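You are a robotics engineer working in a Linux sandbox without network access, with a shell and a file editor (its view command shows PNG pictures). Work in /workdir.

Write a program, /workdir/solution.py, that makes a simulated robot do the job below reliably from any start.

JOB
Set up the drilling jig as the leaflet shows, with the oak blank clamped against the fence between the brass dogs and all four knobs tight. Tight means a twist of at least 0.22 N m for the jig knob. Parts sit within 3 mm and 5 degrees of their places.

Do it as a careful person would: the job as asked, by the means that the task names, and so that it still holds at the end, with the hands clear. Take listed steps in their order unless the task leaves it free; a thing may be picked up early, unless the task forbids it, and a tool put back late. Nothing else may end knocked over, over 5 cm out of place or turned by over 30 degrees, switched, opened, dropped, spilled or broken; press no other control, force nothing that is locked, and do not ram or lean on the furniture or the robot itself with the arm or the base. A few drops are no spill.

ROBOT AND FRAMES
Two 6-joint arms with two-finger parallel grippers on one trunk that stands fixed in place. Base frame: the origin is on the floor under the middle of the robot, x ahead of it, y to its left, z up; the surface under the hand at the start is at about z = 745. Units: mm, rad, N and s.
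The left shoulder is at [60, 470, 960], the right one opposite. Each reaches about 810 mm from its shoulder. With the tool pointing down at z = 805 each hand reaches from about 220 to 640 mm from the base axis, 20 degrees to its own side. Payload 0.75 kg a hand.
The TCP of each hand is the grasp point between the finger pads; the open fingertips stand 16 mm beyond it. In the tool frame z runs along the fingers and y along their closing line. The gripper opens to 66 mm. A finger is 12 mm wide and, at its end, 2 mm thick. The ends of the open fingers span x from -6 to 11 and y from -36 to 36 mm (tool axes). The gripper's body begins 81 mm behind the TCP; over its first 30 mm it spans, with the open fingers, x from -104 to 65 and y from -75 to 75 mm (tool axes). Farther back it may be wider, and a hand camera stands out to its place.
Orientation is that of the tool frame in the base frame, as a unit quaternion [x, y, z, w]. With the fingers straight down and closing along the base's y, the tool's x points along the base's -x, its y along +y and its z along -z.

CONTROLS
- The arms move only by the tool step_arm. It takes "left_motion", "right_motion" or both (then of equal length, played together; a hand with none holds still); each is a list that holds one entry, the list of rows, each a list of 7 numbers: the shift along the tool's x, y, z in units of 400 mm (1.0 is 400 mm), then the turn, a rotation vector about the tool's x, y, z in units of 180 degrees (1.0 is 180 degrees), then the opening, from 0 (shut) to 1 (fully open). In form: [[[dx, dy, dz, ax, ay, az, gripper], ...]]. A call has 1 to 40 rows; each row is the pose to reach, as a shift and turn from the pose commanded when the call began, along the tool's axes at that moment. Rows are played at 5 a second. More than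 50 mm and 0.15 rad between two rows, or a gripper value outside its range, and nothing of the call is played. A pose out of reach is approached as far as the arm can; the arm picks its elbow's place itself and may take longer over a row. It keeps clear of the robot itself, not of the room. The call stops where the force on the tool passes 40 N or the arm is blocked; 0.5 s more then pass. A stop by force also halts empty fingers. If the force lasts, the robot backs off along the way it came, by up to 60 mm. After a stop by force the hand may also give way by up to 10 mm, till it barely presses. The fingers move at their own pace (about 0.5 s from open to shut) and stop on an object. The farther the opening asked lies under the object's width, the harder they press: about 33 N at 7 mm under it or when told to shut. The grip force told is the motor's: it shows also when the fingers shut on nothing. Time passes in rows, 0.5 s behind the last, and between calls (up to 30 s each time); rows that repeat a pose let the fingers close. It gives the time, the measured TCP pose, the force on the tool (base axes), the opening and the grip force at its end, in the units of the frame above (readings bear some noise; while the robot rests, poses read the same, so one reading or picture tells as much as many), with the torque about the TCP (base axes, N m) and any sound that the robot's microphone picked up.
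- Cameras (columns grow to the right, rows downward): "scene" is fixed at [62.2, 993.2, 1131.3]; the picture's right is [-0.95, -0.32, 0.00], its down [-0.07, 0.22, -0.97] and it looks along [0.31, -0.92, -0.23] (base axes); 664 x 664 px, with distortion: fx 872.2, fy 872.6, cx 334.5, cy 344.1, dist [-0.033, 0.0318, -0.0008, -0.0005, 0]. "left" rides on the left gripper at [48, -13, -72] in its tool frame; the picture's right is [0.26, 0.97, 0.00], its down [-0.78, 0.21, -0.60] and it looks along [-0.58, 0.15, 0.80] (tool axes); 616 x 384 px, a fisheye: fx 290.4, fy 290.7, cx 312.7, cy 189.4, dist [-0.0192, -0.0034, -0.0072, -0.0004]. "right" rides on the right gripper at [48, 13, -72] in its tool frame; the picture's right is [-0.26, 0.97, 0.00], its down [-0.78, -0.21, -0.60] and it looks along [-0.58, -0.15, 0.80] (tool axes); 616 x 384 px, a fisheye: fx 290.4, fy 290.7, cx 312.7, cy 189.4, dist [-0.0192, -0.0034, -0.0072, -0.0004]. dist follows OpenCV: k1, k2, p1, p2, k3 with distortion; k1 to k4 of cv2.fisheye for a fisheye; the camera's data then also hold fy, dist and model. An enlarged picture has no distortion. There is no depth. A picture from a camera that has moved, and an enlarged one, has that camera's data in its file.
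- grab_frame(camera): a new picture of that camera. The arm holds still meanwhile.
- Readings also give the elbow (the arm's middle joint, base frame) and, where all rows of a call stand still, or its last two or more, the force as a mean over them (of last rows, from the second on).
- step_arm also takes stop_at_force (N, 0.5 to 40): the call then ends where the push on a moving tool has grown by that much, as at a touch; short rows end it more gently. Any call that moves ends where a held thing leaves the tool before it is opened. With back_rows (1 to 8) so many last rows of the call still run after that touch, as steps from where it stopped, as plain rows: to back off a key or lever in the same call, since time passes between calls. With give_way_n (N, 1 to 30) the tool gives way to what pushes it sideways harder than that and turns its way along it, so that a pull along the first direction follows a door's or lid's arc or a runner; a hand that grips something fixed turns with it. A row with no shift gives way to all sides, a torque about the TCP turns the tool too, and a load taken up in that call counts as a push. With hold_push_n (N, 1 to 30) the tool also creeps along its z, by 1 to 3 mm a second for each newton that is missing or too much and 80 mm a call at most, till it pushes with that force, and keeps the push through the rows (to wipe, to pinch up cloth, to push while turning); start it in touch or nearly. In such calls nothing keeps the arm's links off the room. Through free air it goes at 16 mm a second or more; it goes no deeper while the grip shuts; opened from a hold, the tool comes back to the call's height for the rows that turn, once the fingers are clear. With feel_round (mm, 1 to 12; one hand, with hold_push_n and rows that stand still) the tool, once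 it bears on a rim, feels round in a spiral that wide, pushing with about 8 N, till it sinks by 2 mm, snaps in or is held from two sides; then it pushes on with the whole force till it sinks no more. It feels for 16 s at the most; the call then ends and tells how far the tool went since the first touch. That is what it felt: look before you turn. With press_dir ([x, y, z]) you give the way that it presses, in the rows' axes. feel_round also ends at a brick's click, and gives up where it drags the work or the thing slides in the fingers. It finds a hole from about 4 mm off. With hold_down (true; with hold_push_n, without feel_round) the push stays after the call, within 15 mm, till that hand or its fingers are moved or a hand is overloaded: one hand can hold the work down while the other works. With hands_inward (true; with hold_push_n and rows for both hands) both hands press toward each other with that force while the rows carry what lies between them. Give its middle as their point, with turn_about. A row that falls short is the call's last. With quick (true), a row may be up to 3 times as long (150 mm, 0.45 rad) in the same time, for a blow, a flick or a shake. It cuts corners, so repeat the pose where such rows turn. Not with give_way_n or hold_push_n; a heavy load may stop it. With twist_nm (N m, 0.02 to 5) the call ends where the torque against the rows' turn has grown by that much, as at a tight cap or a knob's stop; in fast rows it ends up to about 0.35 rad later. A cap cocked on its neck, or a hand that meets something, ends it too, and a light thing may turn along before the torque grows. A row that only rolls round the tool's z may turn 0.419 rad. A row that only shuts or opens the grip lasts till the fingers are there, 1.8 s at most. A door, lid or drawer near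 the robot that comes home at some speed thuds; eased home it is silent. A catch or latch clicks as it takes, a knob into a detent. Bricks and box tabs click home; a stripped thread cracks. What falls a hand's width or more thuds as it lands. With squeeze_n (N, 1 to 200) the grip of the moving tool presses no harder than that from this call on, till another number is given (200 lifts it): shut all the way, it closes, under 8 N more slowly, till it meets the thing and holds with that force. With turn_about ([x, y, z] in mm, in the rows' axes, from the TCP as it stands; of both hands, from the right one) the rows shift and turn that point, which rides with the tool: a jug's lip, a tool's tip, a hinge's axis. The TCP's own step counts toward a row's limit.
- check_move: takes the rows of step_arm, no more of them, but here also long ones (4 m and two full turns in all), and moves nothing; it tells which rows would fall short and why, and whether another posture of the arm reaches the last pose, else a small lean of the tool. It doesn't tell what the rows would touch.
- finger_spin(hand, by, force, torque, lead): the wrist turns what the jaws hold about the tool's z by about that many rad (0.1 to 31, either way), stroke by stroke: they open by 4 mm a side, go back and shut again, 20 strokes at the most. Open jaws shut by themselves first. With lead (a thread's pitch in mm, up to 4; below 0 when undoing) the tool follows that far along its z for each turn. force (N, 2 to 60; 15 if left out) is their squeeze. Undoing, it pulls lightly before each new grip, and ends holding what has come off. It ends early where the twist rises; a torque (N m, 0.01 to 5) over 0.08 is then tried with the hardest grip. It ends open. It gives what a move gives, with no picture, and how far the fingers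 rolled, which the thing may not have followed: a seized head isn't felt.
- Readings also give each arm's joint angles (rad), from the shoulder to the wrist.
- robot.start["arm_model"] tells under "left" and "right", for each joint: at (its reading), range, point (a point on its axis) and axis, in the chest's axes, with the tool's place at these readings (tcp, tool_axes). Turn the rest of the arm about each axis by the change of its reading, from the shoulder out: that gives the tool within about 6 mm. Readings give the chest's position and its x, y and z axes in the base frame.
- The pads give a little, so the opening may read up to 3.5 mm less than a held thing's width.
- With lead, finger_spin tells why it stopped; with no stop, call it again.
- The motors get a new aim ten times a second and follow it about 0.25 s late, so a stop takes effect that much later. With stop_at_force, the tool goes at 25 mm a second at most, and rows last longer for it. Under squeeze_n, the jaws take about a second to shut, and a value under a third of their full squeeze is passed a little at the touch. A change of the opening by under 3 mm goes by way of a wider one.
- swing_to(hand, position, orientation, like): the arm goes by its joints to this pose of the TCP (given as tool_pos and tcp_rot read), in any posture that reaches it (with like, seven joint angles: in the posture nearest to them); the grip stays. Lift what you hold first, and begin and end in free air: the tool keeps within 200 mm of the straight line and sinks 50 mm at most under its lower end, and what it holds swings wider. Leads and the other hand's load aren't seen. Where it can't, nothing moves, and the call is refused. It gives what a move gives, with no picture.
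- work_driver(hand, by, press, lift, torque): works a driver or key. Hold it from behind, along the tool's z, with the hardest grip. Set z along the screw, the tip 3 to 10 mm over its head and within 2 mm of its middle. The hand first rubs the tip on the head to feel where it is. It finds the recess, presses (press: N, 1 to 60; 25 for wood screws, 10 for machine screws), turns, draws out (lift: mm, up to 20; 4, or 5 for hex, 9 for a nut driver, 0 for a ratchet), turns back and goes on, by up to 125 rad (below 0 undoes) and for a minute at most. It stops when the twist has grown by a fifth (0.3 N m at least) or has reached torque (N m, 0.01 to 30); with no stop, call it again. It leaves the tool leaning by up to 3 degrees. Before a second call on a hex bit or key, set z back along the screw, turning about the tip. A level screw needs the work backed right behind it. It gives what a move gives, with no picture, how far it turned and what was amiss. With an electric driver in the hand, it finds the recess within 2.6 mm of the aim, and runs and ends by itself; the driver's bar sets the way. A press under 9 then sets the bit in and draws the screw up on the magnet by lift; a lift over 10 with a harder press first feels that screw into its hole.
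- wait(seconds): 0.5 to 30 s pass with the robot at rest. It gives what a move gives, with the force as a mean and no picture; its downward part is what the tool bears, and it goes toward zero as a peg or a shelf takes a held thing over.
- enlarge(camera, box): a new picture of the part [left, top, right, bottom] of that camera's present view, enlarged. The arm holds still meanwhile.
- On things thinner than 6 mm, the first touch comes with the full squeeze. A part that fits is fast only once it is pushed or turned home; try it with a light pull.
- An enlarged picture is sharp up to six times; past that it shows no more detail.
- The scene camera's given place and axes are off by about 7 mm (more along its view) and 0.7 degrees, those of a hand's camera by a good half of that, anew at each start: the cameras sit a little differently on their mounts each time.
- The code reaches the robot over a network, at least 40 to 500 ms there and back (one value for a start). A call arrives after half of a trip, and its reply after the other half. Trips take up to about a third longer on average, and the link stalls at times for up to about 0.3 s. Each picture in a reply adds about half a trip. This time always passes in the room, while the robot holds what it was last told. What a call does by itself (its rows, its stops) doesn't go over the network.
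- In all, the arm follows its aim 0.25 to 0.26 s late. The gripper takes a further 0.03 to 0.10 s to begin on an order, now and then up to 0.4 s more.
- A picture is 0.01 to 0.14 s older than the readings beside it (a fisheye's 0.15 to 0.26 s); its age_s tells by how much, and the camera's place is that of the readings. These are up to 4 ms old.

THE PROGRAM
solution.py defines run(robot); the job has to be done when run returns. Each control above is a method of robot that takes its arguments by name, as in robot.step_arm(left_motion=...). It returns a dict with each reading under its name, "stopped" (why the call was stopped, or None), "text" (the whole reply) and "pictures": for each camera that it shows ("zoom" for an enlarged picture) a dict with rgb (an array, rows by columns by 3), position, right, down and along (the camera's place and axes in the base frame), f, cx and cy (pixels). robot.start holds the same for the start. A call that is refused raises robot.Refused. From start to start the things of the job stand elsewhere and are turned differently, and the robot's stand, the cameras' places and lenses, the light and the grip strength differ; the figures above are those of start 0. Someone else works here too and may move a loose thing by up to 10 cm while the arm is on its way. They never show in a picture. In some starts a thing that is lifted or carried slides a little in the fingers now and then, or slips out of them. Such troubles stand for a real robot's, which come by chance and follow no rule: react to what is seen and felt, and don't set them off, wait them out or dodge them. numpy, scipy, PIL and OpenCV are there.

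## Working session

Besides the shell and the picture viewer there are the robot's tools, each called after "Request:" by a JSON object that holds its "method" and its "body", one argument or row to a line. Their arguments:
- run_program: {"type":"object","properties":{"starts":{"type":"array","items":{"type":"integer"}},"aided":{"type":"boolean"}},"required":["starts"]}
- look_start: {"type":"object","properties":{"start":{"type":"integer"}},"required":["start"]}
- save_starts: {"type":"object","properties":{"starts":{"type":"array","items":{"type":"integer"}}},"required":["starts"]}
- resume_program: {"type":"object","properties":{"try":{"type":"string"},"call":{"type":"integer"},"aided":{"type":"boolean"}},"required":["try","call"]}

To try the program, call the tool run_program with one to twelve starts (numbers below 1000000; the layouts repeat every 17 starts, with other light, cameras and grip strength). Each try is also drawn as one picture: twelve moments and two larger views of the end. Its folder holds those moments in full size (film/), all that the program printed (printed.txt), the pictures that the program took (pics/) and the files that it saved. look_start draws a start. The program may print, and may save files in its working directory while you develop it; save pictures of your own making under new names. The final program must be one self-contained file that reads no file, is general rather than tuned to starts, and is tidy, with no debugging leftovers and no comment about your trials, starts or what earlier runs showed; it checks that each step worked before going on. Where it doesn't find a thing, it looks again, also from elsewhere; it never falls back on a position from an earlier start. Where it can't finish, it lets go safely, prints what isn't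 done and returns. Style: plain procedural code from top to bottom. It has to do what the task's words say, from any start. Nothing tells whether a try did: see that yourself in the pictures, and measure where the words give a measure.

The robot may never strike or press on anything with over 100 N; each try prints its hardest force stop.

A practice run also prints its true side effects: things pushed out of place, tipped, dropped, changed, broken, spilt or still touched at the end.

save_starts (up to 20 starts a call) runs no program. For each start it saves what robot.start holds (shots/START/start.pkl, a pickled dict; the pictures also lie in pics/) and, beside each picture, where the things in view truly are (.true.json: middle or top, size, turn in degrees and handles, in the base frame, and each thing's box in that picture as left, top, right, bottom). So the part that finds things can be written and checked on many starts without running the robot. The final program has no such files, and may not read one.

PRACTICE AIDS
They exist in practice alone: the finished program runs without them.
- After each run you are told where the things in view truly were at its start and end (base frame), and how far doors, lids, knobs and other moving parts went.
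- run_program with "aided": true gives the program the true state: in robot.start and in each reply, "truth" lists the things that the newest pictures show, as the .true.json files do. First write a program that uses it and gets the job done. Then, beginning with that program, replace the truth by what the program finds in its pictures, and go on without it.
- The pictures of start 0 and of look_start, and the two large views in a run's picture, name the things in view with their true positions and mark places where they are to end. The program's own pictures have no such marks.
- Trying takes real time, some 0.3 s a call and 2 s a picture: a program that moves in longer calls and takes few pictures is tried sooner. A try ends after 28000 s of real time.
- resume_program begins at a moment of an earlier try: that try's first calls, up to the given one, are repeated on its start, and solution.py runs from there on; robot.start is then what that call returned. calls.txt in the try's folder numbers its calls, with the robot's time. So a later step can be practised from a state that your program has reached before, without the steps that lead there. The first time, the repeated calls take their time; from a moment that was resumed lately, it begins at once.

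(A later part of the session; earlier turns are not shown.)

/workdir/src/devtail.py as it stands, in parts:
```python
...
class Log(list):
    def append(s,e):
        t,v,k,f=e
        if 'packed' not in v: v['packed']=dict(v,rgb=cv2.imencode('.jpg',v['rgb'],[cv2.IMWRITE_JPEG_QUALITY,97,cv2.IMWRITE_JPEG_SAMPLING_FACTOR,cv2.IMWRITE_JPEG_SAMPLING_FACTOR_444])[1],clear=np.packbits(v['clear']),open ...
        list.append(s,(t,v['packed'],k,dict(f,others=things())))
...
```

```bash
cd /workdir; cat dev/dv.py; ls runs/031_start66 runs/031_start66/film | head -40; ls runs/031_start66/pics | tail -20
```

```text
import pickle,json,glob,numpy as np,cv2,time
from PIL import Image
import core; from core import *
np.set_printoptions(suppress=True,linewidth=200,precision=2)
def unpack(v):
    if v['rgb'].ndim==3: return v
    return dict(v,rgb=cv2.imdecode(v['rgb'],1),clear=np.unpackbits(v['clear']).reshape(384,616),open=np.unpackbits(v['open']).reshape(384,616))
def views(run): return pickle.load(open(f'/workdir/runs/{run}/views.pkl','rb'))
def truth(st):
    seen={}
    for f in glob.glob(f'/workdir/shots/{st%17}/pics/*.true.json'):
        d=json.load(open(f)); L=d if isinstance(d,list) else d.get('things',d)
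        for t in L: seen[(t['name'],tuple(t['centre']))]=t
    return list(seen.values())
def big(view,scale=2): return cv2.resize(view['rgb'],None,fx=scale,fy=scale,interpolation=cv2.INTER_CUBIC)
def dots(im,view,P,col=(0,255,0)):
    scale=im.shape[1]/616
    for u,v in (project(view,P)+.5)*scale-.5:
        if abs(u)<9000 and abs(v)<9000: cv2.circle(im,(int(round(u)),int(round(v))),1 if scale>2.5 else 0,col,-1)
    return im
def overlay(im,view,kind,T,col=(0,255,0)):
    rows,_=outline(kind,apply(inv(T),view['camera'][:3,3])); return dots(im,view,apply(T,rows[:,:3]),col)
def crop(view,things,centre,half=60,scale=4):
    im=big(view,scale)
    for k,(kind,T) in enumerate(things): overlay(im,view,kind,T,[(0,255,0),(255,0,255),(0,255,255)][k%3])
    u,v=project(view,np.array(centre,float)); u=int(np.clip(u,half,616-half)); v=int(np.clip(v,half,384-half))
    return im[(v-half)*scale:(v+half)*scale,(u-half)*scale:(u+half)*scale]
def sheet(ims,cols,name='a'):
    H=max(i.shape[0] for i in ims);W=max(i.shape[1] for i in ims)
    ims=[np.pad(i,((0,H-i.shape[0]),(0,W-i.shape[1]),(0,0))) for i in ims]; ims+=[ims[0]*0]*(-len(ims)%cols)
    Image.fromarray(np.vstack([np.hstack(ims[i:i+cols]) for i in range(0,len(ims),cols)])).save(f'/workdir/v/{name}.png')
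class Fake:
    def __init__(s,start): s.start=start
KIND={'square insert':'insert','cherry fence':'fence','oak blank':'blank','brass dog':'dog','blue heel post':'post','red clamp arm':'arm','wide washer':'washer','jig knob':'knob'}
def tparts(st):
    "truth carried into my frame by way of the plate"
    L=truth(st); pl=[x for x in L if 'plate' in x['name']][0]
    M=WORLD['plate']['pose']@inv(pose([*pl['centre'][:2],756],rot((pl['yaw']+90)*DEG*Z)))
    return [(KIND[t['name']],apply(M,t['centre']),t) for t in L if t['name'] in KIND]
runs/031_start66:
calls.pkl
calls.txt
film
film.png
out.txt
pics
printed.txt
solution.py
state0.pkl
state1.pkl
views.pkl

runs/031_start66/film:
00_0s.png
01_29s.png
02_54s.png
03_81s.png
04_104s.png
05_154s.png
06_195s.png
07_229s.png
08_285s.png
09_357s.png
10_420s.png
11_495s.png
256_right.json
256_right.png
275_right.json
275_right.png
279_right.json
279_right.png
282_right.json
282_right.png
284_right.json
284_right.png
286_right.json
286_right.png
288_right.json
288_right.png
290_right.json
290_right.png
298_right.json
298_right.png
299_right.json
299_right.png
```

```bash
cd /workdir; cat > dev/t60.py <<'E'
import glob,re,sys
kind=sys.argv[1]
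for f in sorted(glob.glob('/workdir/runs/0[23]*_start*/out.txt')):
    on=False; out=[]
    for l in open(f):
        if l.startswith('=='):
            on=l.split()[1]==kind and 'staged' not in l
            if on: out.append('|')
        elif on:
            if l.startswith('  dab'): out.append('d')
            elif l.startswith('  sink'):
                v=[float(x) for x in re.findall(r'-?\d+\.?\d*',l.split(']')[0])]; out.append('%.0f(%.1f)'%(v[2],v[0]) if len(sys.argv)>2 else '%.0f'%v[2])
            elif l.startswith('  not in'): out.append('NOT')
            elif l.startswith('  pressed'): out.append('P')
            elif l.startswith('LOOKED'): out.append('L')
            elif l.startswith('DROPPED'): out.append('DROP')
    if out: print(f.split('/')[3][0:3],f.split('start')[1][:2],' '.join(out).replace('d d','dd').replace('d d','dd')[:170])
E
python dev/t60.py fence | tail -62
```

```text
020 0/ | d 28 27 25
021 0/ | d 3
021 1/ | dd 2
021 5/ | d 3
021 9/ | d 3
023 0/ | d -0 P
023 1/ | d 18 16 15
023 13 | ddd 22 -2
023 16 | d 28 25 24 P
023 2/ | d 0
023 5/ | | d 1
024 17 | d 24 18 6 2 P
024 20 | dddd 35 32 32 32
024 21 | d 32 21 11 4 -1 P
024 25 | dddd 38 32 32 32 32 P P
024 31 | d 34 25 16 6 0
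024 32 | dd 34 23 18 13 8 8 1 P
027 34 | DROP L | dd 32 26 25 25 10 1 P
027 35 | d 34 33 33 32 P
027 36 | d 34 29 26 25 25 25 P
027 37 | d 32 24 16 6 3 -0
027 38 | L | L L | d 34 27 19 11 4 1 P P P
027 39 | d 32 22 13 4 0
027 40 | d 31 25 15 5 1
027 41 | d 31 25 14 5 -0
027 42 | d 34 23 13 1 P
027 43 | L | ddd 39 39 38 38 NOT dd 37 31 24 17 11 6 2 P P P P P
027 44 | d 35 24 13 3 -1
027 45 | DROP L | d 34 25 15 6 0
030 46 | d 30 20 10 -1
030 47 | dd 37 32 32 32 32 P P P P P P P P P P | d 36 26 16 5 1 P
030 48 | d 33 23 9 1
030 49 | DROP L | L
030 50 | d 34 31 27 27 27 27 P
030 51 | L | d 32 20 9 0
030 52 | d 36 21 11 -1
030 53 | d 40 31 25 24 24 17 14 7 -1
030 54 | d 35 22 10 0
030 55 | d 32 22 12 1
030 56 | d 29 17 6 0
030 57 | DROP L | dd 31 19 7 -0 P P
031 58 | d 33 25 17 9 2
031 59 | dd 32 22 9 -0
031 60 | d 30 22 13 4 0
031 61 | L | d 39 35 26 23 23 23 NOT L | d 34 30 14 6 1
031 62 | d 35 32 32 32 32 L P
031 63 | dd 33 25 16 9 3 -0
031 64 | d 31 26 18 10 8 1
031 65 | d 31 25 17 9 0
031 66 | ddddddddd 38 38 38 37 NOT ddd 43 40 36 33 32 32 L |
031 67 | d 32 24 13 5 0
031 68 | d 31 22 12 2 P P
031 69 | L | d 32 31 31 31
```

```bash
cd /workdir; cat src/p7.py src/p3.py
```

```text
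# ---------------------------------------------------------------- pushing with the fingertips

PRESS_POINTS = {'insert': [(0, 0, 18), (12, 12, 18), (-12, -12, 18), (-12, 12, 18), (12, -12, 18)], 'fence': [(-95, 0, 36), (95, 0, 36)],
                'arm': [(-24, 0, 14)], 'dog': [(0, 0, 40)], 'post': [(0, 0, 45)]}


def fingertip_plan(maps, places):
    """The cost, the hand, and its pose about its shut fingertips, that reaches all these places most easily."""
    options = [(max(strain(h, shifted(G, place)) for place in places) + (abs(tilt) / 18) ** 1.5, h, G)
               for h, yaw, tilt in product(ARMS, range(0, 360, 15), TILTS) for G in [grasp_at(0, yaw * DEG, tilt * DEG, 0, 0)]]
    best = (np.inf, None, None)
    for cost, h, G in sorted(options, key=lambda option: option[0]):
        if cost < best[0]:
            best = min(best, (cost + max(crowding(maps, shifted(G, place), 0) for place in places), h, G), key=lambda option: option[0])
    return best


def press(part, top, proud):
    """Press a point of a part down by proud, and on with a few newtons; returns the hand used."""
    _, h, G = fingertip_plan(clearance_maps(things(part)), [top + 3 * Z])
    if h is None:
        raise GaveUp('no hand can press it home')
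    T, tip = shifted(G, top), inv(G)[:3, 3]
    if travel(h, shifted(T, 25 * Z), 0):
        poise(h, T, tip, 6, 5.0)
        line_up(h, T, tip, 1.0, 0.1)
        r = dab(h, T, tip, 0.017 + min(proud, 10) / 500)
        print('  pressed', h, 'proud %.1f' % proud, gap(T, true_pose(h))[:3], r[h + '_ft_force'])  # dev
        withdraw(h)
    return h


def rear_of(part, way, level):
    """The point at this level behind a part's middle from which it is pushed along the way."""
    middle = middle_of(part['kind'], part['pose'])
    return np.r_[middle[:2], level] + way * ((apply(part['pose'], part_points(part['kind'])) - middle) @ way).min()


def shove(part, way, level, distance):
    """Push a part along the way with the shut fingertips at this level; returns the hand used."""
    rear = rear_of(part, way, level)
    _, h, G = fingertip_plan(clearance_maps(things(part)), [rear + 3 * Z + s * way for s in (-12, distance)])
    if h is None:
        raise GaveUp('no hand can push it')
    tips = apply(G, fingers(0))
    bulge = (tips[tips[:, 2] < apply(part['pose'], part_points(part['kind']))[:, 2].max() - level] @ way).max()
    start = shifted(G, rear - (7 + bulge) * way)
    if travel(h, shifted(start, 35 * Z), 0):
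        poise(h, start, inv(G)[:3, 3], 5, 6.0)
        dab(h, start, inv(G)[:3, 3], 0.0)
        move_to(h, shifted(G, rear + (distance - bulge) * way - 1.5 * Z), 3.0, free=False)
        print('  pushed', h, 'tilt %.0f' % np.degrees(np.arccos(-G[2, 2])), 'by %.1f' % distance, apply(true_pose(h) @ inv(G), bulge * way) - rear, WORLD['robot'].log[-1]['r'][h + '_ft_force'])  # dev
        move_to(h, shifted(true_pose(h), 3 * Z - 9 * way), 5.0, free=False)
        move_to(h, shifted(true_pose(h), 60 * Z), 13.0)
        set_fingers(h, FULL_OPENING)
    return h


def nudge(part):
    """Push a part that is hard to grasp to where there is more room; says whether that was possible."""
    kind, maps, options = part['kind'], clearance_maps(things(part)), [(np.inf, 0 * X, 0, 0)]
    points = apply(part['pose'], part_points(kind))
    bottom, top, overlap = points[:, 2].min(), points[:, 2].max(), min(0, headroom(height_map(things(part)), points))
    long_axis = part['pose'][:3, 2 if kind in ('dog', 'post') and abs(part['pose'][2, 2]) < 0.5 else 0]
    for turn, distance in product(np.arange(0, 360, 90 if np.ptp(points[:, :2], axis=0).max() > 50 else 30), (20, 35)):
        way = rot((np.arctan2(long_axis[1], long_axis[0]) + turn * DEG) * Z) @ X
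        rear = rear_of(part, way, 0.0)
        ground = -headroom(maps[6], np.array([rear - 12 * way, rear - 5 * way]))
        level = min(max(ground + 2, bottom + 5), top - 3)
        if level > ground - 2 and all(headroom(maps[1], points + s * way) > overlap - 3.5 for s in range(5, distance + 6, 5)):
            cost = effort(kind, holds_at(kind, shifted(part['pose'], distance * way), maps))
            cost = min(cost, 16 + 3 * (headroom(maps[10], points + distance * way) < -3.5))
            cost += distance / 30 + 2 * sum(way @ earlier > 0.9 for earlier in part['pushes'])
            options.append((cost + fingertip_plan(maps, [rear + (level + 3) * Z + s * way for s in (-12, distance)])[0], way, level, distance))
    cost, way, level, distance = min(options, key=lambda option: option[0])
    part['pushes'].append(way)
    print('nudge', kind, cost, way, level, distance)  # dev
    if cost < np.inf:
        shove(part, way, level, distance)
        lose(part, shifted(part['pose'], distance * way))
    return cost < np.inf


# ---------------------------------------------------------------- knobs

PITCH, LOBE = 1.25, np.pi / 3
KNOB_OPENING, KNOB_SQUEEZE, KNOB_TWIST = 58.0, 14.0, 0.42
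FREE_RUN = 33.5


def arc(h, K, G, start, end):
    """Joint targets that turn the hand, at G on a knob, round the knob's axis in K."""
    count = int(abs(end - start) / (0.39 if G[2, 2] < -0.99999999 else 0.135)) + 1
    return joints_along(h, [K @ spin(start + (end - start) * (k + 1) / count) @ G for k in range(count)])


def start_thread(h, seat_of):
    """Set the knob on its stud and turn it a little; it has caught the thread when it cannot be lifted."""
    part = ARMS[h]['held']
    for attempt in range(3):
        if attempt:
            shoulder(h, -0.015, 3.0)
            poise(h, seat_of(True) @ inv(part['grip']), part['grip'][:3, 3], 10, 15.0)
        if not find_way_in(h, seat_of, *FITS['knob']['stages'][0]):
            return False
        seat, K, G = seat_of(False), shifted(held_pose(h), -5 * Z), inv(part['grip'])
        for k in range(3):
            drive(h, arc(h, K, G, -FIRST_TURN * k / 3, -FIRST_TURN * (k + 1) / 3), 40.0, free=False)
        if height_over(h, seat) < -7:
            seat = seat_of(True)
        low = height_over(h, seat)
        print('  turned', gap(seat, held_pose(h)) * [1, 1, 1, 57, 57, 57], WORLD['robot'].log[-1]['r'][h + '_ft_force'])  # dev
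        shoulder(h, -0.014)
        print('  pulled', gap(seat, held_pose(h)) * [1, 1, 1, 57, 57, 57], WORLD['robot'].log[-1]['r'][h + '_ft_force'])  # dev
        if holding(h) and low > -7.5 and height_over(h, seat) < min(low + 3, 0):
            return True
    return False


def stroke_plan(part):
    """The hand and grasp that turn a knob farthest at a time, and the knob's headings between which they can."""
    maps, options = clearance_maps(things(part)), []
    K, step = pose(part['pose'][:3, 3]), 5 * DEG
    for h, grasp in product(ARMS, GRASPS['knob']):
        poses = [K @ spin(k * step) @ grasp['pose'] for k in range(72)]
        joints = [joints_for(h, T, 0.05) if grasp['exact'] and strain(h, T) < np.inf else None for T in poses]
        free = [q is not None and q[2] > 0.62 and crowding(maps, shifted(T, -7 * Z), KNOB_OPENING) < 2 for q, T in zip(joints, poses)]
        run = 0
        for k in range(1, 144):
            here, before = k % 72, (k - 1) % 72
            run = run + 1 if free[here] and free[before] and np.abs(joints[here] - joints[before]).max() < 0.3 else 0
            if run * step > LOBE / 2:
                options.append((4.5 / (run * step) + 0.4 * grasp['cost'], h, grasp['pose'], (k - run) * step, k * step))
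    if not options:
        raise GaveUp('no hand can turn the knob')
    return min(options, key=lambda option: option[0])[1:]


def take_knob(h, K, G, start, end, squeeze):
    """Open the fingers, carry them round the knob from one heading to another and shut them on it."""
    arm, targets = ARMS[h], arc(h, K, G, start, end)
    commands = lead(h, arm['q'], targets, np.inf)[0]
    send(h, [arm['q'] + arm['lag'][:, 0]] * 2 * (arm['opening'] == 0) + commands, KNOB_OPENING)
    for _ in range(3):
        if length(gap(true_pose(h), K @ spin(end) @ G)[:3]) > 3:
            drive(h, targets[-1:], 4.0)
    set_fingers(h, 0, 4, squeeze_n=squeeze)


def turn_knob(h, K, G, start, end, **options):
    """Turn the held knob; returns the heading reached and the twist that the knob withstands there."""
    arm = ARMS[h]
    commands = lead(h, arm['q'], arc(h, K, G, start, end), np.inf)[0]
    reply = send(h, commands + commands[-1:], **options)
    middle, along = (start + end) / 2, true_pose(h)[:3, 2]
    reached = middle + wrap(heading(true_pose(h) @ inv(G)) - middle)
    print('  stroke %.0f of %.0f' % (np.degrees(start - reached), np.degrees(start - end)), gap(K @ spin(reached), true_pose(h) @ inv(G))[:3], 'w', arm['width'], 'tq %.2f' % (np.dot(reply[h + '_torque'], along) / along[2]), 'F', reply[h + '_ft_force'])  # dev
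    return reached, np.dot(reply[h + '_torque'], along) / along[2]


def inch_knob(h, K, G, angle, end):
    """Turn the held knob in small steps until it withstands enough twist or its lobes part the fingers."""
    narrowest, felt = ARMS[h]['width'], 0.0
    while angle > end + 0.03 and felt < KNOB_TWIST and 31 < ARMS[h]['width'] < narrowest + 3:
        goal = max(angle - (0.17 if felt < 0.22 else 0.08), end)
        angle, felt = goal, turn_knob(h, K, G, angle, goal)[1]
        narrowest = min(narrowest, ARMS[h]['width'])
    return angle, felt


def see_knob(h, part):
    """The knob's place and heading as seen from between the open fingers, or None."""
    found = see_at(part, part['home'], look(h))
    if not found['sure']:
        return None
    part['home'] = pose([*part['home'][:2, 3], found['pose'][2, 3]], rot(heading(found['pose']) * Z))
    move_plate(WORLD['plate']['pose'])
    return pose(found['world'][:3, 3]), heading(found['world'])


def tighten(part, home):
    """Screw a started knob down: in long strokes while it surely runs free, then in small steps, so that the
    twist never grows enough to drag the plate. It is tight when it sits on its seat and withstands enough twist."""
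    h, G, low, high = stroke_plan(part)
    print('tighten', h, 'tilt %.0f window %.0f' % (np.degrees(np.arccos(-G[2, 2])), np.degrees(high - low)), 'call', WORLD['robot'].n)  # dev
    K, angle = pose(part['pose'][:3, 3]), high
    if not travel(h, shifted(K @ spin(angle) @ G, 35 * Z), KNOB_OPENING):
        return False
    seen, tight, turned, squeeze = see_knob(h, part), False, 0.0, KNOB_SQUEEZE
    if seen:
        move_to(h, seen[0] @ spin(angle) @ G, 7.0)
    while seen and not tight and turned < 55:
        K, phase = seen
        part['free'] = min(part['free'], (part['home'][2, 3] - home[2, 3]) / PITCH * 2 * np.pi - 1.5)
        if part['free'] > 0.7:
            for _ in range(2 if high - low > 4 else 4):
                take_knob(h, K, G, angle, high, KNOB_SQUEEZE)
                angle, felt = turn_knob(h, K, G, high, max(low, high - part['free']), twist_nm=0.25)
                step = max(high - angle, 0.3)
                K, turned = shifted(K, -step / (2 * np.pi) * PITCH * Z), turned + step
                part['free'] = (part['free'] - step) * (felt < 0.3)
                if part['free'] <= 0.7 or step < high - low - 0.3:
                    break
            felt = 0.0
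        else:
            start = high - (high - phase) % LOBE if (high - phase) % LOBE < high - low - 0.2 else high
            take_knob(h, K, G, angle, start, squeeze)
            angle, felt = inch_knob(h, K, G, start, low)
            turned += max(start - angle, 1.0)
            squeeze = min(squeeze + 4 * (angle > low + 0.03), 26)
        set_fingers(h, KNOB_OPENING, 2)
        seen = see_knob(h, part)
        tight = bool(seen) and part['home'][2, 3] - home[2, 3] < 2 and felt >= KNOB_TWIST
        print('   above %.1f' % (part['home'][2, 3] - home[2, 3]), seen and 'slip %.0f' % np.degrees(wrap(seen[1] - angle, LOBE)), 'turned %.1f free %.1f' % (turned, part['free']), 'TIGHT' * int(tight))  # dev
    set_fingers(h, KNOB_OPENING, 1, squeeze_n=200)
    withdraw(h)
    overview(h)
    return tight


# ---------------------------------------------------------------- clearance and travel

MAP_LOW, MAP_SIZE = np.array([50, -950]), (1700, 900)


def block(low, high, step):
    """Points on the faces of a box."""
    grid = np.stack(np.meshgrid(*[np.linspace(a, b, int((b - a) / step) + 2) for a, b in zip(low, high)]), -1).reshape(-1, 3)
    return grid[np.any(np.isclose(grid, low) | np.isclose(grid, high), 1)]


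def finger_points():
    slices = []
    for z in np.r_[np.arange(16, -30, -2.0), np.arange(-30, -63, -4.0)]:
        x0, x1, y0, y1 = (np.interp(-z, -FINGER[:, 0], FINGER[:, k]) for k in range(1, 5))
        ring = block((x0, y0, 0), (x1, y1, 9), 4)
        slices.append(ring[np.isclose(ring[:, 2], 3)] * [1, 1, 0] + z * Z)
    return np.vstack(slices)


ONE_FINGER = finger_points()
BODY = np.vstack([block((-22, -75, -111), (22, 75, -68), 10), block((22, -26, -111), (65, 26, -81), 9),
                  block((38, -25, -90), (60, 25, -68), 7), block((-104, -30, -125), (-22, 30, -81), 10),
                  block((-38, -40, -240), (38, 40, -111), 14)])


def fingers(opening):
    one = ONE_FINGER + opening / 2 * Y
    return np.vstack([one, one * [1, -1, 1]])


def solid_corners(solid):
    x, y, half_x, half_y, bottom, top = solid
    if half_y:
        rim = np.array([[-1, -1], [1, -1], [1, 1], [-1, 1]]) * [half_x, half_y]
    else:
        rim = half_x * np.c_[np.cos(np.arange(16) * np.pi / 8), np.sin(np.arange(16) * np.pi / 8)]
    return np.vstack([np.c_[rim + [x, y], np.full(len(rim), z)] for z in (bottom, top)])


def part_points(kind):
    shape = SHAPES[kind]
    return np.vstack([shape['edges'][:, :3]] + [solid_corners(solid) for solid in shape['solids']])


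def things(*left_out):
    """Kind and pose of the plate and of every part that lies somewhere known."""
    return [(p['kind'], p['pose']) for p in [WORLD['plate']] + PARTS
            if p['pose'] is not None and not any(p is other for other in left_out)]


def raise_map(heights, corners, z):
    hull = cv2.convexHull((corners[:, :2] - MAP_LOW).astype(np.float32))[:, 0]
    x0, y0 = np.maximum(hull.min(0).astype(int) - 1, 0)
    x1, y1 = np.maximum(hull.max(0).astype(int) + 2, 0)
    window = heights[y0:y1, x0:x1]
    if window.size:
        inside = np.zeros(window.shape, np.uint8)
        cv2.fillConvexPoly(inside, np.round((hull - [x0, y0]) * 16).astype(np.int32), 1, shift=4)
        np.maximum(window, inside * np.float32(z), out=window)


def height_map(items, leaflet=True):
    """How high the room reaches over each square millimetre, with the given things in it."""
    heights = np.full(MAP_SIZE, TABLE, np.float32)
    heights[:, :170 - MAP_LOW[0]] = 840
    (x0, y0), (x1, y1) = WORLD['mat']
    raise_map(heights, np.array([[x0, y0], [x1, y0], [x1, y1], [x0, y1]]), MAT)
    for rise in range(0, 280 * leaflet, 10):
        foot, middle = x1 + 5 + 0.55 * rise, (y0 + y1) / 2
        raise_map(heights, np.array([[x, middle + y] for x in (foot, foot + 200) for y in (-230, 230)]), TABLE + rise + 10)
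    for kind, T in items:
        for solid in SHAPES[kind]['solids']:
            corners = apply(T, solid_corners(solid))
            raise_map(heights, corners, corners[:, 2].max())
    return heights


def widened(heights, margin):
    return cv2.dilate(heights, cv2.getStructuringElement(cv2.MORPH_ELLIPSE, (2 * margin + 1,) * 2))


def headroom(heights, points):
    cells = np.clip(np.round(points[:, :2] - MAP_LOW).astype(int), 0, np.array(MAP_SIZE[::-1]) - 1)
    return float((points[:, 2] - heights[cells[:, 1], cells[:, 0]]).min())


def joints_near(h, T):
    """Joints for T, or for the nearest pose towards the shoulder that the arm reaches."""
    back = (SHOULDER[h] - T[:3, 3]) * [1, 1, 0]
    for distance in (0, 4, 8, 14, 20, 30, 45):
        q = joints_for(h, shifted(T, back / length(back) * distance))
        if q is not None:
            return q
    return None


def moving_points(h):
    arm = ARMS[h]
    points = [fingers(arm['opening'])[::4], BODY[::2]]
    if arm['held']:
        points.append(apply(arm['held']['grip'], part_points(arm['held']['kind'])))
    return np.vstack(points)


def travel(h, goal, opening=None):
    """Rise as far as the way needs, swing across by the joints and sink onto the goal pose."""
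    arm, other = ARMS[h], 'left' if h == 'right' else 'right'
    if not ARMS[other]['parked']:
        park(other)
    arm['parked'] = False
    return cross(h, goal, opening)


def cross(h, goal, opening=None):
    arm = ARMS[h]
    heights, points, start = widened(height_map(things()), 12), moving_points(h), true_pose(h)
    last, route = joints_near(h, goal), None
    if last is None:
        return False
    lowest = min(start[2, 3], goal[2, 3])
    for level in lowest + np.arange(0, 260, 15):
        up, down = (joints_near(h, shifted(T, max(level - T[2, 3], 0) * Z)) for T in (start, goal))
        if up is None or down is None:
            continue
        route = [up, down, last]
        count = int(np.abs(down - up).max() / 0.04) + 2
        if all(headroom(heights, apply(true_pose(h, up + (down - up) * s), points)) > 14 for s in np.linspace(0, 1, count)):
            break
    route = [q for q, before in zip(route or [last], [arm['q']] + (route or [])) if np.abs(q - before).max() > 0.002]
    arrived = not route or not drive(h, route, 26.0 if arm['held'] else 38.0, opening, rest=2)['stopped']
    if arm['adrift']:
        resync(h, arm['command'])
    return arrived


def busy_hand():
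    return 'left' if ARMS['right']['parked'] else 'right'


def park(h):
    side = np.sign(SHOULDER[h][1])
    cross(h, hand_pose([300, side * 440, 990], -side * 10 * DEG))
    ARMS[h]['parked'] = True


# ---------------------------------------------------------------- calibration

def viewpoint(h, target, distance, yaw, tilt, roll=0.0):
    """The tool pose from which the camera sees the target in the free space above the fingers."""
    T = hand_pose(target, yaw, tilt, roll)
    side = 13 * np.sign(-SHOULDER[h][1])
    return T @ pose(-(LENS + side * Y) - distance * np.array([-0.33, -side * 0.007, 0.94]))


def bearing(h, point):
    return np.arctan2(point[1] - SHOULDER[h][1], point[0] - SHOULDER[h][0])


def add_sighting(view, found):
    relative = inv(view['camera']) @ found['pose']
    back = inv(relative)
    carry = np.block([[back[:3, :3], np.cross(back[:3, 3], back[:3, :3].T).T], [np.zeros((3, 3)), back[:3, :3]]])
    noise = carry @ np.diag([0.15] * 3 + [0.0005] * 3) ** 2 @ carry.T
    covariance = found['covariance'] + noise
    arm = ARMS[view['hand']]
    arm['sightings'].append((view['q'], arm['lens'] @ relative, np.linalg.cholesky(np.linalg.inv(covariance)).T))


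def solve_errors():
    """Find the errors of both arms, and the plate's place, that explain all sightings of the plate."""
    scale = np.array([0.04] * 6 + [4.0] * 3 + [0.007] * 3 + [5.0] * 3 + [0.007] * 3)
    plate = WORLD['plate']

    def residuals(x):
        plate['pose'] = pose([x[0], x[1], MAT], rot(x[2] * Z))
        back, rows = inv(plate['pose']), [x[3:]]
        for h, errors in zip(ARMS, x[3:].reshape(2, 18)):
            set_errors(h, errors * scale)
            for q, relative, root in ARMS[h]['sightings']:
                D = back @ true_pose(h, q) @ ARMS[h]['mount'] @ relative
                rows.append(root @ np.r_[D[:3, 3], cv2.Rodrigues(D[:3, :3])[0].ravel()])
        return np.concatenate(rows)

    x = np.concatenate([[*plate['pose'][:2, 3], heading(plate['pose'])]] + [arm['errors'] / scale for arm in ARMS.values()])
    for _ in range(3):
        r = residuals(x)
        J = np.array([(residuals(x + 1e-3 * e) - r) / 1e-3 for e in np.eye(len(x))]).T
        x = x - np.linalg.lstsq(J, r, rcond=None)[0]
    return np.linalg.norm(residuals(x)[36:].reshape(-1, 6), axis=1)


def calibration_poses(h, count):
    """Reachable, clear and widely differing poses from which an arm's camera sees the plate."""
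    random = np.random.default_rng(1)
    centre = apply(WORLD['plate']['pose'], [0, 0, 30])
    heights, points = widened(height_map(things()), 25), moving_points(h)
    options = []
    for _ in range(2500):
        target = centre + random.uniform([-50, -70, 0], [30, 70, 0])
        T = viewpoint(h, target, random.uniform(190, 380), bearing(h, centre) + random.uniform(-100, 100) * DEG,
                      random.uniform(-30, 48) * DEG, random.uniform(-28, 28) * DEG)
        q = joints_for(h, T, 0.08)
        if q is not None and 900 < T[2, 3] < 1060 and T[0, 3] > 260 and abs(q[3]) < 1.2 and headroom(heights, apply(T, points)) > 55:
            options.append((q, T))
    weight, chosen = np.array([3, 2, 1.5, 1.2, 1.5, 0.8]), [ARMS[h]['q']]
    poses = []
    while options and len(poses) < count:
        q, T = options.pop(int(np.argmax([min(length((q - c) * weight) for c in chosen) for q, _ in options])))
        chosen.append(q)
        poses.append((q, T))
    return poses


def calibrate(h, count):
    arm, views = ARMS[h], []
    poses = calibration_poses(h, count)
    while poses:
        travel(h, poses.pop(int(np.argmin([np.abs(q - arm['q']).max() for q, _ in poses])))[1])
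        view = look(h)
        found = fit('plate', WORLD['plate']['pose'], [view], (15, 15, 15, 3, 3, 3), (16, 10, 6, 4, 3, 2, 2), by_colour=3)
        if found['match'] < 0.7:
            found = search_plate(view)
        if found and found['good'] > 60:
            add_sighting(view, found)
            misfit = solve_errors()
        views.append(view)
    print('calibrated', h, len(arm['sightings']), misfit)  # dev
    return views


def inspect(h, target, distance, yaw=0.0, steepest=-15):
    """Go where the camera sees the target from about that far, as steeply as the reach allows, and look."""
    heights, points = widened(height_map(things()), 12), moving_points(h)
    for tilt in range(steepest, 46, 10):
        for turn in (0, 0.5, 1):
            T = viewpoint(h, target, distance, yaw + turn * wrap(bearing(h, target) - yaw), tilt * DEG)
            if joints_for(h, T, 0.03) is not None and headroom(heights, apply(T, points)) > 20:
                travel(h, T)
                return look(h)
    return None


def views_of(targets, distance, yaw=0.0, steepest=-15):
    """Look at each target, with the nearer hand or else the other."""
    views = []
    for target in targets:
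        near, far = ('left', 'right') if target[1] > 0 else ('right', 'left')
        views.append(inspect(near, target, distance, yaw, steepest) or inspect(far, target, distance, yaw, steepest))
    return [view for view in views if view]
```

```bash
cd /workdir; cat src/p4.py; cat src/build.sh
```

```text
# ---------------------------------------------------------------- finding things

MAT_HALF = np.array([170.0, 400.0])
TABLE_BEYOND = np.array([[-45.0, -75.0], [70.0, 340.0]])
STOCK = {'fence': 1, 'blank': 1, 'insert': 1, 'arm': 2, 'dog': 2, 'post': 2, 'knob': 4, 'washer': 4}


def learn_tint(h, views):
    """The mat's colour in one camera, taken from all round the plate."""
    band = apply(WORLD['plate']['pose'], [[x, side * y, 0] for x in range(-200, 100, 10) for y in (175, 240, 310) for side in (-1, 1)])
    colours = []
    for view in views:
        uv = project(view, band)
        colours.append(sample(view['rgb'], uv)[sample(view['clear'], uv) > 0])
    ARMS[h]['tint'] = np.median(np.vstack(colours), 0).astype(np.float32)


def measure_mat(views):
    low, high = WORLD['mat'] + [[-120], [120]]
    green, count = from_above(views, 'mat', MAT, low, high, 3)
    green = np.where(count > 0.02, green, 0.4).astype(np.float32)
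    for _, x, y, _ in peaks(green, MAT_HALF[0] - 3, MAT_HALF[1] - 3, [0.0], low, 3, 12, 1, 0.2):
        WORLD['mat'] = np.array([x, y]) + [-MAT_HALF, MAT_HALF]


def rests(kind):
    """The ways a part can lie on a level surface: its pose about the middle of its footprint, the
    footprint's half sizes (the second is 0 where it is round) and its height."""
    solids = np.array(SHAPES[kind]['solids'])
    ways = [(pose(), solids[:, 2].max(), solids[:, 3].max(), solids[:, 5].max())]
    if kind == 'washer':
        return [(pose(8 * Z), 12, 0, 18)] + ways
    for turn in {'dog': [90 * Y, 55 * Y], 'post': [90 * Y, 55 * Y, 125 * Y], 'knob': [90 * Y, 50 * Y, 180 * Y]}.get(kind, [90 * X]):
        points = SHAPES[kind]['edges'][:, :3] @ rot(turn * DEG).T
        low, high = points.min(0), points.max(0)
        half = (high - low) / 2
        ways.append((pose(half[2] * Z - (low + high) / 2, rot(turn * DEG)), half[0], half[1] * (kind != 'knob'), 2 * half[2]))
    return ways


def middle_of(kind, T):
    return apply(T, SHAPES[kind]['solids'][-1][5] / 2 * Z)


def overlaps(kind, point, others):
    """Whether a part with its middle at the point would have to overlap one of the others."""
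    for other, T in others:
        _, _, half_x, half_y, _, top = np.array(SHAPES[other]['solids']).max(0)
        x, y, z = apply(inv(T), point)
        if other not in ('plate', 'strip') and (other != 'washer' or kind == 'washer'):
            if abs(x) < half_x + 5 and abs(y) < (half_y or half_x) + 5 and -12 < z < top + 10 * (other == 'washer'):
                return True
    return False


def best_views(kind, T, views, count):
    def worth(view):
        uv = project(view, apply(T, SHAPES[kind]['edges'][::3, :3]))
        return (sample(mask_for(view, kind), uv) > 0).mean() / length(view['camera'][:3, 3] - T[:3, 3])
    return [view for view in sorted(views, key=worth)[::-1][:count] if worth(view) > 0]


def filled(kind, T, views, others):
    """How much of the part's supposed picture has its colour."""
    points = np.vstack([solid_corners(solid) for solid in SHAPES[kind]['solids']])
    centre = points.mean(0)
    points = apply(T, np.vstack([centre + (points - centre) * share for share in (0.45, 0.6, 0.75)]))
    values, others = [], [other for other in others if other[0] != 'plate' or kind != 'inlay']
    for view in views:
        uv = project(view, points)
        seen = (sample(mask_for(view, kind), uv) > 0) & ~shadowed(points, view['camera'][:3, 3], others)
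        values += list(sample(likeness(view, kind), uv)[seen])
    return float(np.mean(values)) if values else 0.0


def belief(kind, match, fill):
    """How sure a find is, from the shares of its edges and of its colour that are there.
    A vivid colour tells much; bare steel may show none."""
    sure = match * min(1.0, fill / 0.45) + 0.15 * (kind in ('dog', 'post', 'arm')) * ramp(fill, 0.5, 0.75)
    return max(sure, (match - 0.12) * (kind == 'washer'))


def try_place(kind, start, views, others):
    """Fit a part from a rough pose: lying level, or else leaning on something.
    A washer is so small that a slight lean cannot be told from the views' errors."""
    size = 290 / min(length(view['camera'][:3, 3] - start[:3, 3]) for view in views)
    level, leaning, half = (15, 15, 0.7, 0.4, 0.4, 15), (15, 15, 6, 15, 15, 15), np.ptp(part_points(kind), axis=0) / 2
    tips = [about(start[:3, 3], np.r_[0, 0, min(0.45, 12 / half[1 - k]) * half[1 - k], sign * min(0.45, 12 / half[1 - k]) * start[:3, k]]) @ start
            for k in (0, 1) for sign in (-1, 1) if abs(start[2, 2]) > 0.9]
    best = dict(score=-1.0)
    for T, spread, enough in [(start, level, 1.0), (start, leaning, 0.85)] + [(T, leaning, 0.7) for T in tips]:
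        for by_colour in (3, 0) if kind == 'washer' else (3,):
            if best['score'] < enough and (len(views) > 1 or spread is level):
                found = fit(kind, T, views, spread, (max(10, 8 * size), 7, 5, 3, 3, 2, 2)[1 - by_colour // 3:], others, by_colour=by_colour)
                found['score'] = found['match'] * min(1, found['good'] / 25, 0.4 + 2 * found['seen']) - 0.06 * (spread is leaning)
                if kind == 'washer':
                    eyes = apply(inv(found['pose']), [view['camera'][:3, 3] for view in views])
                    found['score'] *= ramp((eyes[:, 2] / np.linalg.norm(eyes, axis=1)).max(), 0.4, 0.65)
                    if found['pose'][2, 2] > 0.94 and abs(found['pose'][2, 3] - start[2, 3]) < 4.5:
                        found['pose'] = pose([*found['pose'][:2, 3], start[2, 3]])
                best = max(best, found, key=lambda f: f['score'])
    return best


def jiggle(kind, found, views, others, floor):
    """Refit an unclear find from many poses round it that touch the floor."""
    random, points = np.random.default_rng(0), part_points(kind)
    found['score'] -= 0.015 * max(0, abs(apply(found['pose'], points)[:, 2].min() - floor) - 3)
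    for _ in range(30):
        T = found['pose'] @ spin(random.uniform(0, SHAPES[kind]['period']))
        T = about(middle_of(kind, T), random.normal(0, [5, 5, 0, 0.2, 0.2, 0.2])) @ T
        T = shifted(T, (floor - apply(T, points)[:, 2].min()) * Z)
        other = fit(kind, T, views, (5, 5, 0.7, 10, 10, 10), (6, 5, 3, 3, 2, 2), others)
        other['score'] = other['match'] * min(1, other['good'] / 25, 0.4 + 2 * other['seen']) - 0.06
        found = max(found, other, key=lambda f: f['score'])
    return found


def likely_places(kind, views, z, half_x, half_y, low, high):
    """Places and headings on the level z where the colours suit a footprint, or the edges a washer."""
    yaws = np.arange(0, np.pi / 2 if half_x == half_y else np.pi, min(0.3, 8 / half_x)) if half_y else [0.0]
    found = peaks(from_above(views, kind, z, low, high, 2)[0], half_x, half_y, yaws, low, 2, 6, STOCK[kind] + 3, 0.22)
    if kind == 'washer':
        found += peaks(ring_map(views, z, low, high, 1.25), 1, 0, yaws, low, 1.25, 6, 14, 0.33)
    return [place[1:] for place in found]


def look_alikes(kind, rest):
    """The turns of a resting part that its footprint does not tell apart."""
    if kind == 'knob':
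        return np.arange(2 if abs(rest[2, 2]) > 0.9 else 12) * np.pi / 6
    return (0, np.pi) if kind == 'arm' or (kind in ('dog', 'post') and rest[2, 2] < 0.9) else (0,)


def search(kind, views, low, high, levels, most):
    """Parts of a kind that lie at about these levels within a rectangle and are not known yet, the surest first."""
    others, candidates = things(), []
    ground = height_map(others if kind == 'washer' else [(p['kind'], p['pose']) for p in [WORLD['plate']] + mounted()], kind == 'washer')
    lowest, usual = -widened(-ground, 8), int(kind == 'washer' and len(levels) > 1)
    for level, (way, (rest, half_x, half_y, height)) in product(levels, enumerate(rests(kind))):
        for x, y, yaw in likely_places(kind, views, level + height / 2, half_x, half_y, low, high):
            floor = -headroom(ground, np.array([[x, y, 0]]))
            middle = np.array([x, y, floor + height / 2])
            taken = others + [(kind, T) for score, T, _ in candidates if score > 0.85]
            if abs(floor - level) > 17 or overlaps(kind, middle, taken):
                continue
            starts = [pose([x, y, floor], rot((yaw + turn) * Z)) @ rest for turn in look_alikes(kind, rest)]
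            near = best_views(kind, starts[0], views, 3)
            if not near:
                continue
            found = max((try_place(kind, start, near, others) for start in starts), key=lambda f: f['score'])
            if kind == 'knob' and len(near) > 1 and 0.3 < found['score'] < 0.7 and filled(kind, found['pose'], near, others) > 0.4:
                found = jiggle(kind, found, near, others, floor)
            T = shifted(found['pose'], np.clip(-1 - headroom(lowest, apply(found['pose'], part_points(kind))), 0, 5) * Z)
            doubts = sum(k == kind and length(p - middle_of(kind, T)) < 12 for k, p in WORLD['refuted'])
            candidates.append((found['score'] * 0.8 ** doubts * (1 if way == usual else 0.95 - 0.1 * usual), T, near))
    chosen = []
    for _ in range(most):
        scores = [dict(score=belief(kind, score, filled(kind, T, near, others)), pose=T) for score, T, near in candidates
                  if not overlaps(kind, middle_of(kind, T), others)]
        if scores:
            chosen.append(max(scores, key=lambda found: found['score']))
            others.append((kind, chosen[-1]['pose']))
    return chosen


def mounted():
    return [part for part in PARTS if part['home'] is not None]


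def loose(kind):
    return [part for part in PARTS if part['kind'] == kind and part['pose'] is not None and part['home'] is None]


def missing(kind):
    """The parts of a kind that are neither in a hand nor at a known place."""
    return [p for p in PARTS if p['kind'] == kind and p['pose'] is None and not any(arm['held'] is p for arm in ARMS.values())]


def locate(kinds, views, bounds, least, levels=(MAT - 3,)):
    """Give the missing parts the places that the views show within the bounds; says whether none is missing then."""
    bounds = np.clip(bounds, *(WORLD['mat'] + TABLE_BEYOND))
    for kind in kinds:
        parts = missing(kind)
        for part, found in zip(parts, search(kind, views, *bounds, levels, len(parts)) if parts and views else []):
            print('  found', kind, found['pose'][:3, 3], 'tilt %.0f score %.2f' % (np.degrees(np.arccos(min(1, found['pose'][2, 2]))), found['score']))  # dev
            if found['score'] > least:
                part['pose'] = found['pose']
    return not any(missing(kind) for kind in kinds)


def add_strips():
    """The washers lie in pairs on thin strips of wood, which the fingers have to miss."""
    washers = [part['pose'][:3, 3] for part in loose('washer')]
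    for k, a in enumerate(washers):
        for b in washers[:k]:
            if length(a - b) < 85:
                PARTS.append(new_part('strip', pose([*(a + b)[:2] / 2, MAT], rot(np.arctan2(*(a - b)[1::-1]) * Z))))


def new_part(kind, T=None):
    """Home: its pose in the plate's frame once it is mounted. Failed: the grasps that did not work on it.
    Pushes: the ways in which it was nudged."""
    return dict(kind=kind, pose=T, home=None, failed=[], staged=0, pushes=[])


def round_the_plate(offsets):
    return [np.r_[WORLD['plate']['pose'][:2, 3] + offset, MAT] for offset in offsets]


def first_survey():
    return views_of(round_the_plate([(70, 300), (-70, 300), (-200, 300), (-200, 70), (-200, -100), (-190, -340), (-50, -380), (90, -340)]), 290)


def second_survey():
    return views_of(round_the_plate([(40, -420), (-130, -420), (-130, -240), (40, -220), (-20, 0), (-170, -10), (-140, 220), (30, 220),
                                     (40, 390), (-140, 390)]), 250, 0.3)


def side_survey():
    return views_of(round_the_plate([(100, 470), (-30, 470), (-170, 470), (-170, 630), (-30, 630), (100, 630)]), 270, -0.3)


def look_for(kind, last=None):
    """Seek a missing part: round the place where it was last, then all over the mat, then beside it."""
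    levels, count, views = (MAT - 3, MAT + 30, MAT + 48, MAT + 66), len(missing(kind)), []
    if last is not None:
        centre = np.r_[last[:2, 3], MAT]
        for yaw, offsets in ((0.0, [(-20, 45, 0), (20, -45, 0)]), (0.5, [(70, 60, 0), (-80, 60, 0), (-80, -60, 0), (70, -60, 0)])):
            views += views_of(centre + offsets, 250, yaw)
            reach = 135 + np.array(SHAPES[kind]['solids'])[:, 2].max()
            locate([kind], views, centre[:2] + [[-reach], [reach]], 0.6, levels)
            if len(missing(kind)) < count:
                break
    for survey, margin, least in ((first_survey, 90, 0.6), (second_survey, 90, 0.53), (side_survey, 400, 0.48)):
        if len(missing(kind)) == count:
            views += survey()
            locate([kind], views, WORLD['mat'] + [[-margin], [margin]], least, levels)
    WORLD['log'] += [('search', view, 'plate', WORLD['plate'].copy()) for view in views]  # dev
    return len(missing(kind)) < count
#!/bin/bash
cd /workdir/src; cat p[0-9].py > /workdir/dev/core.py; cat p[0-9].py devtail.py > /workdir/dev/full.py
```

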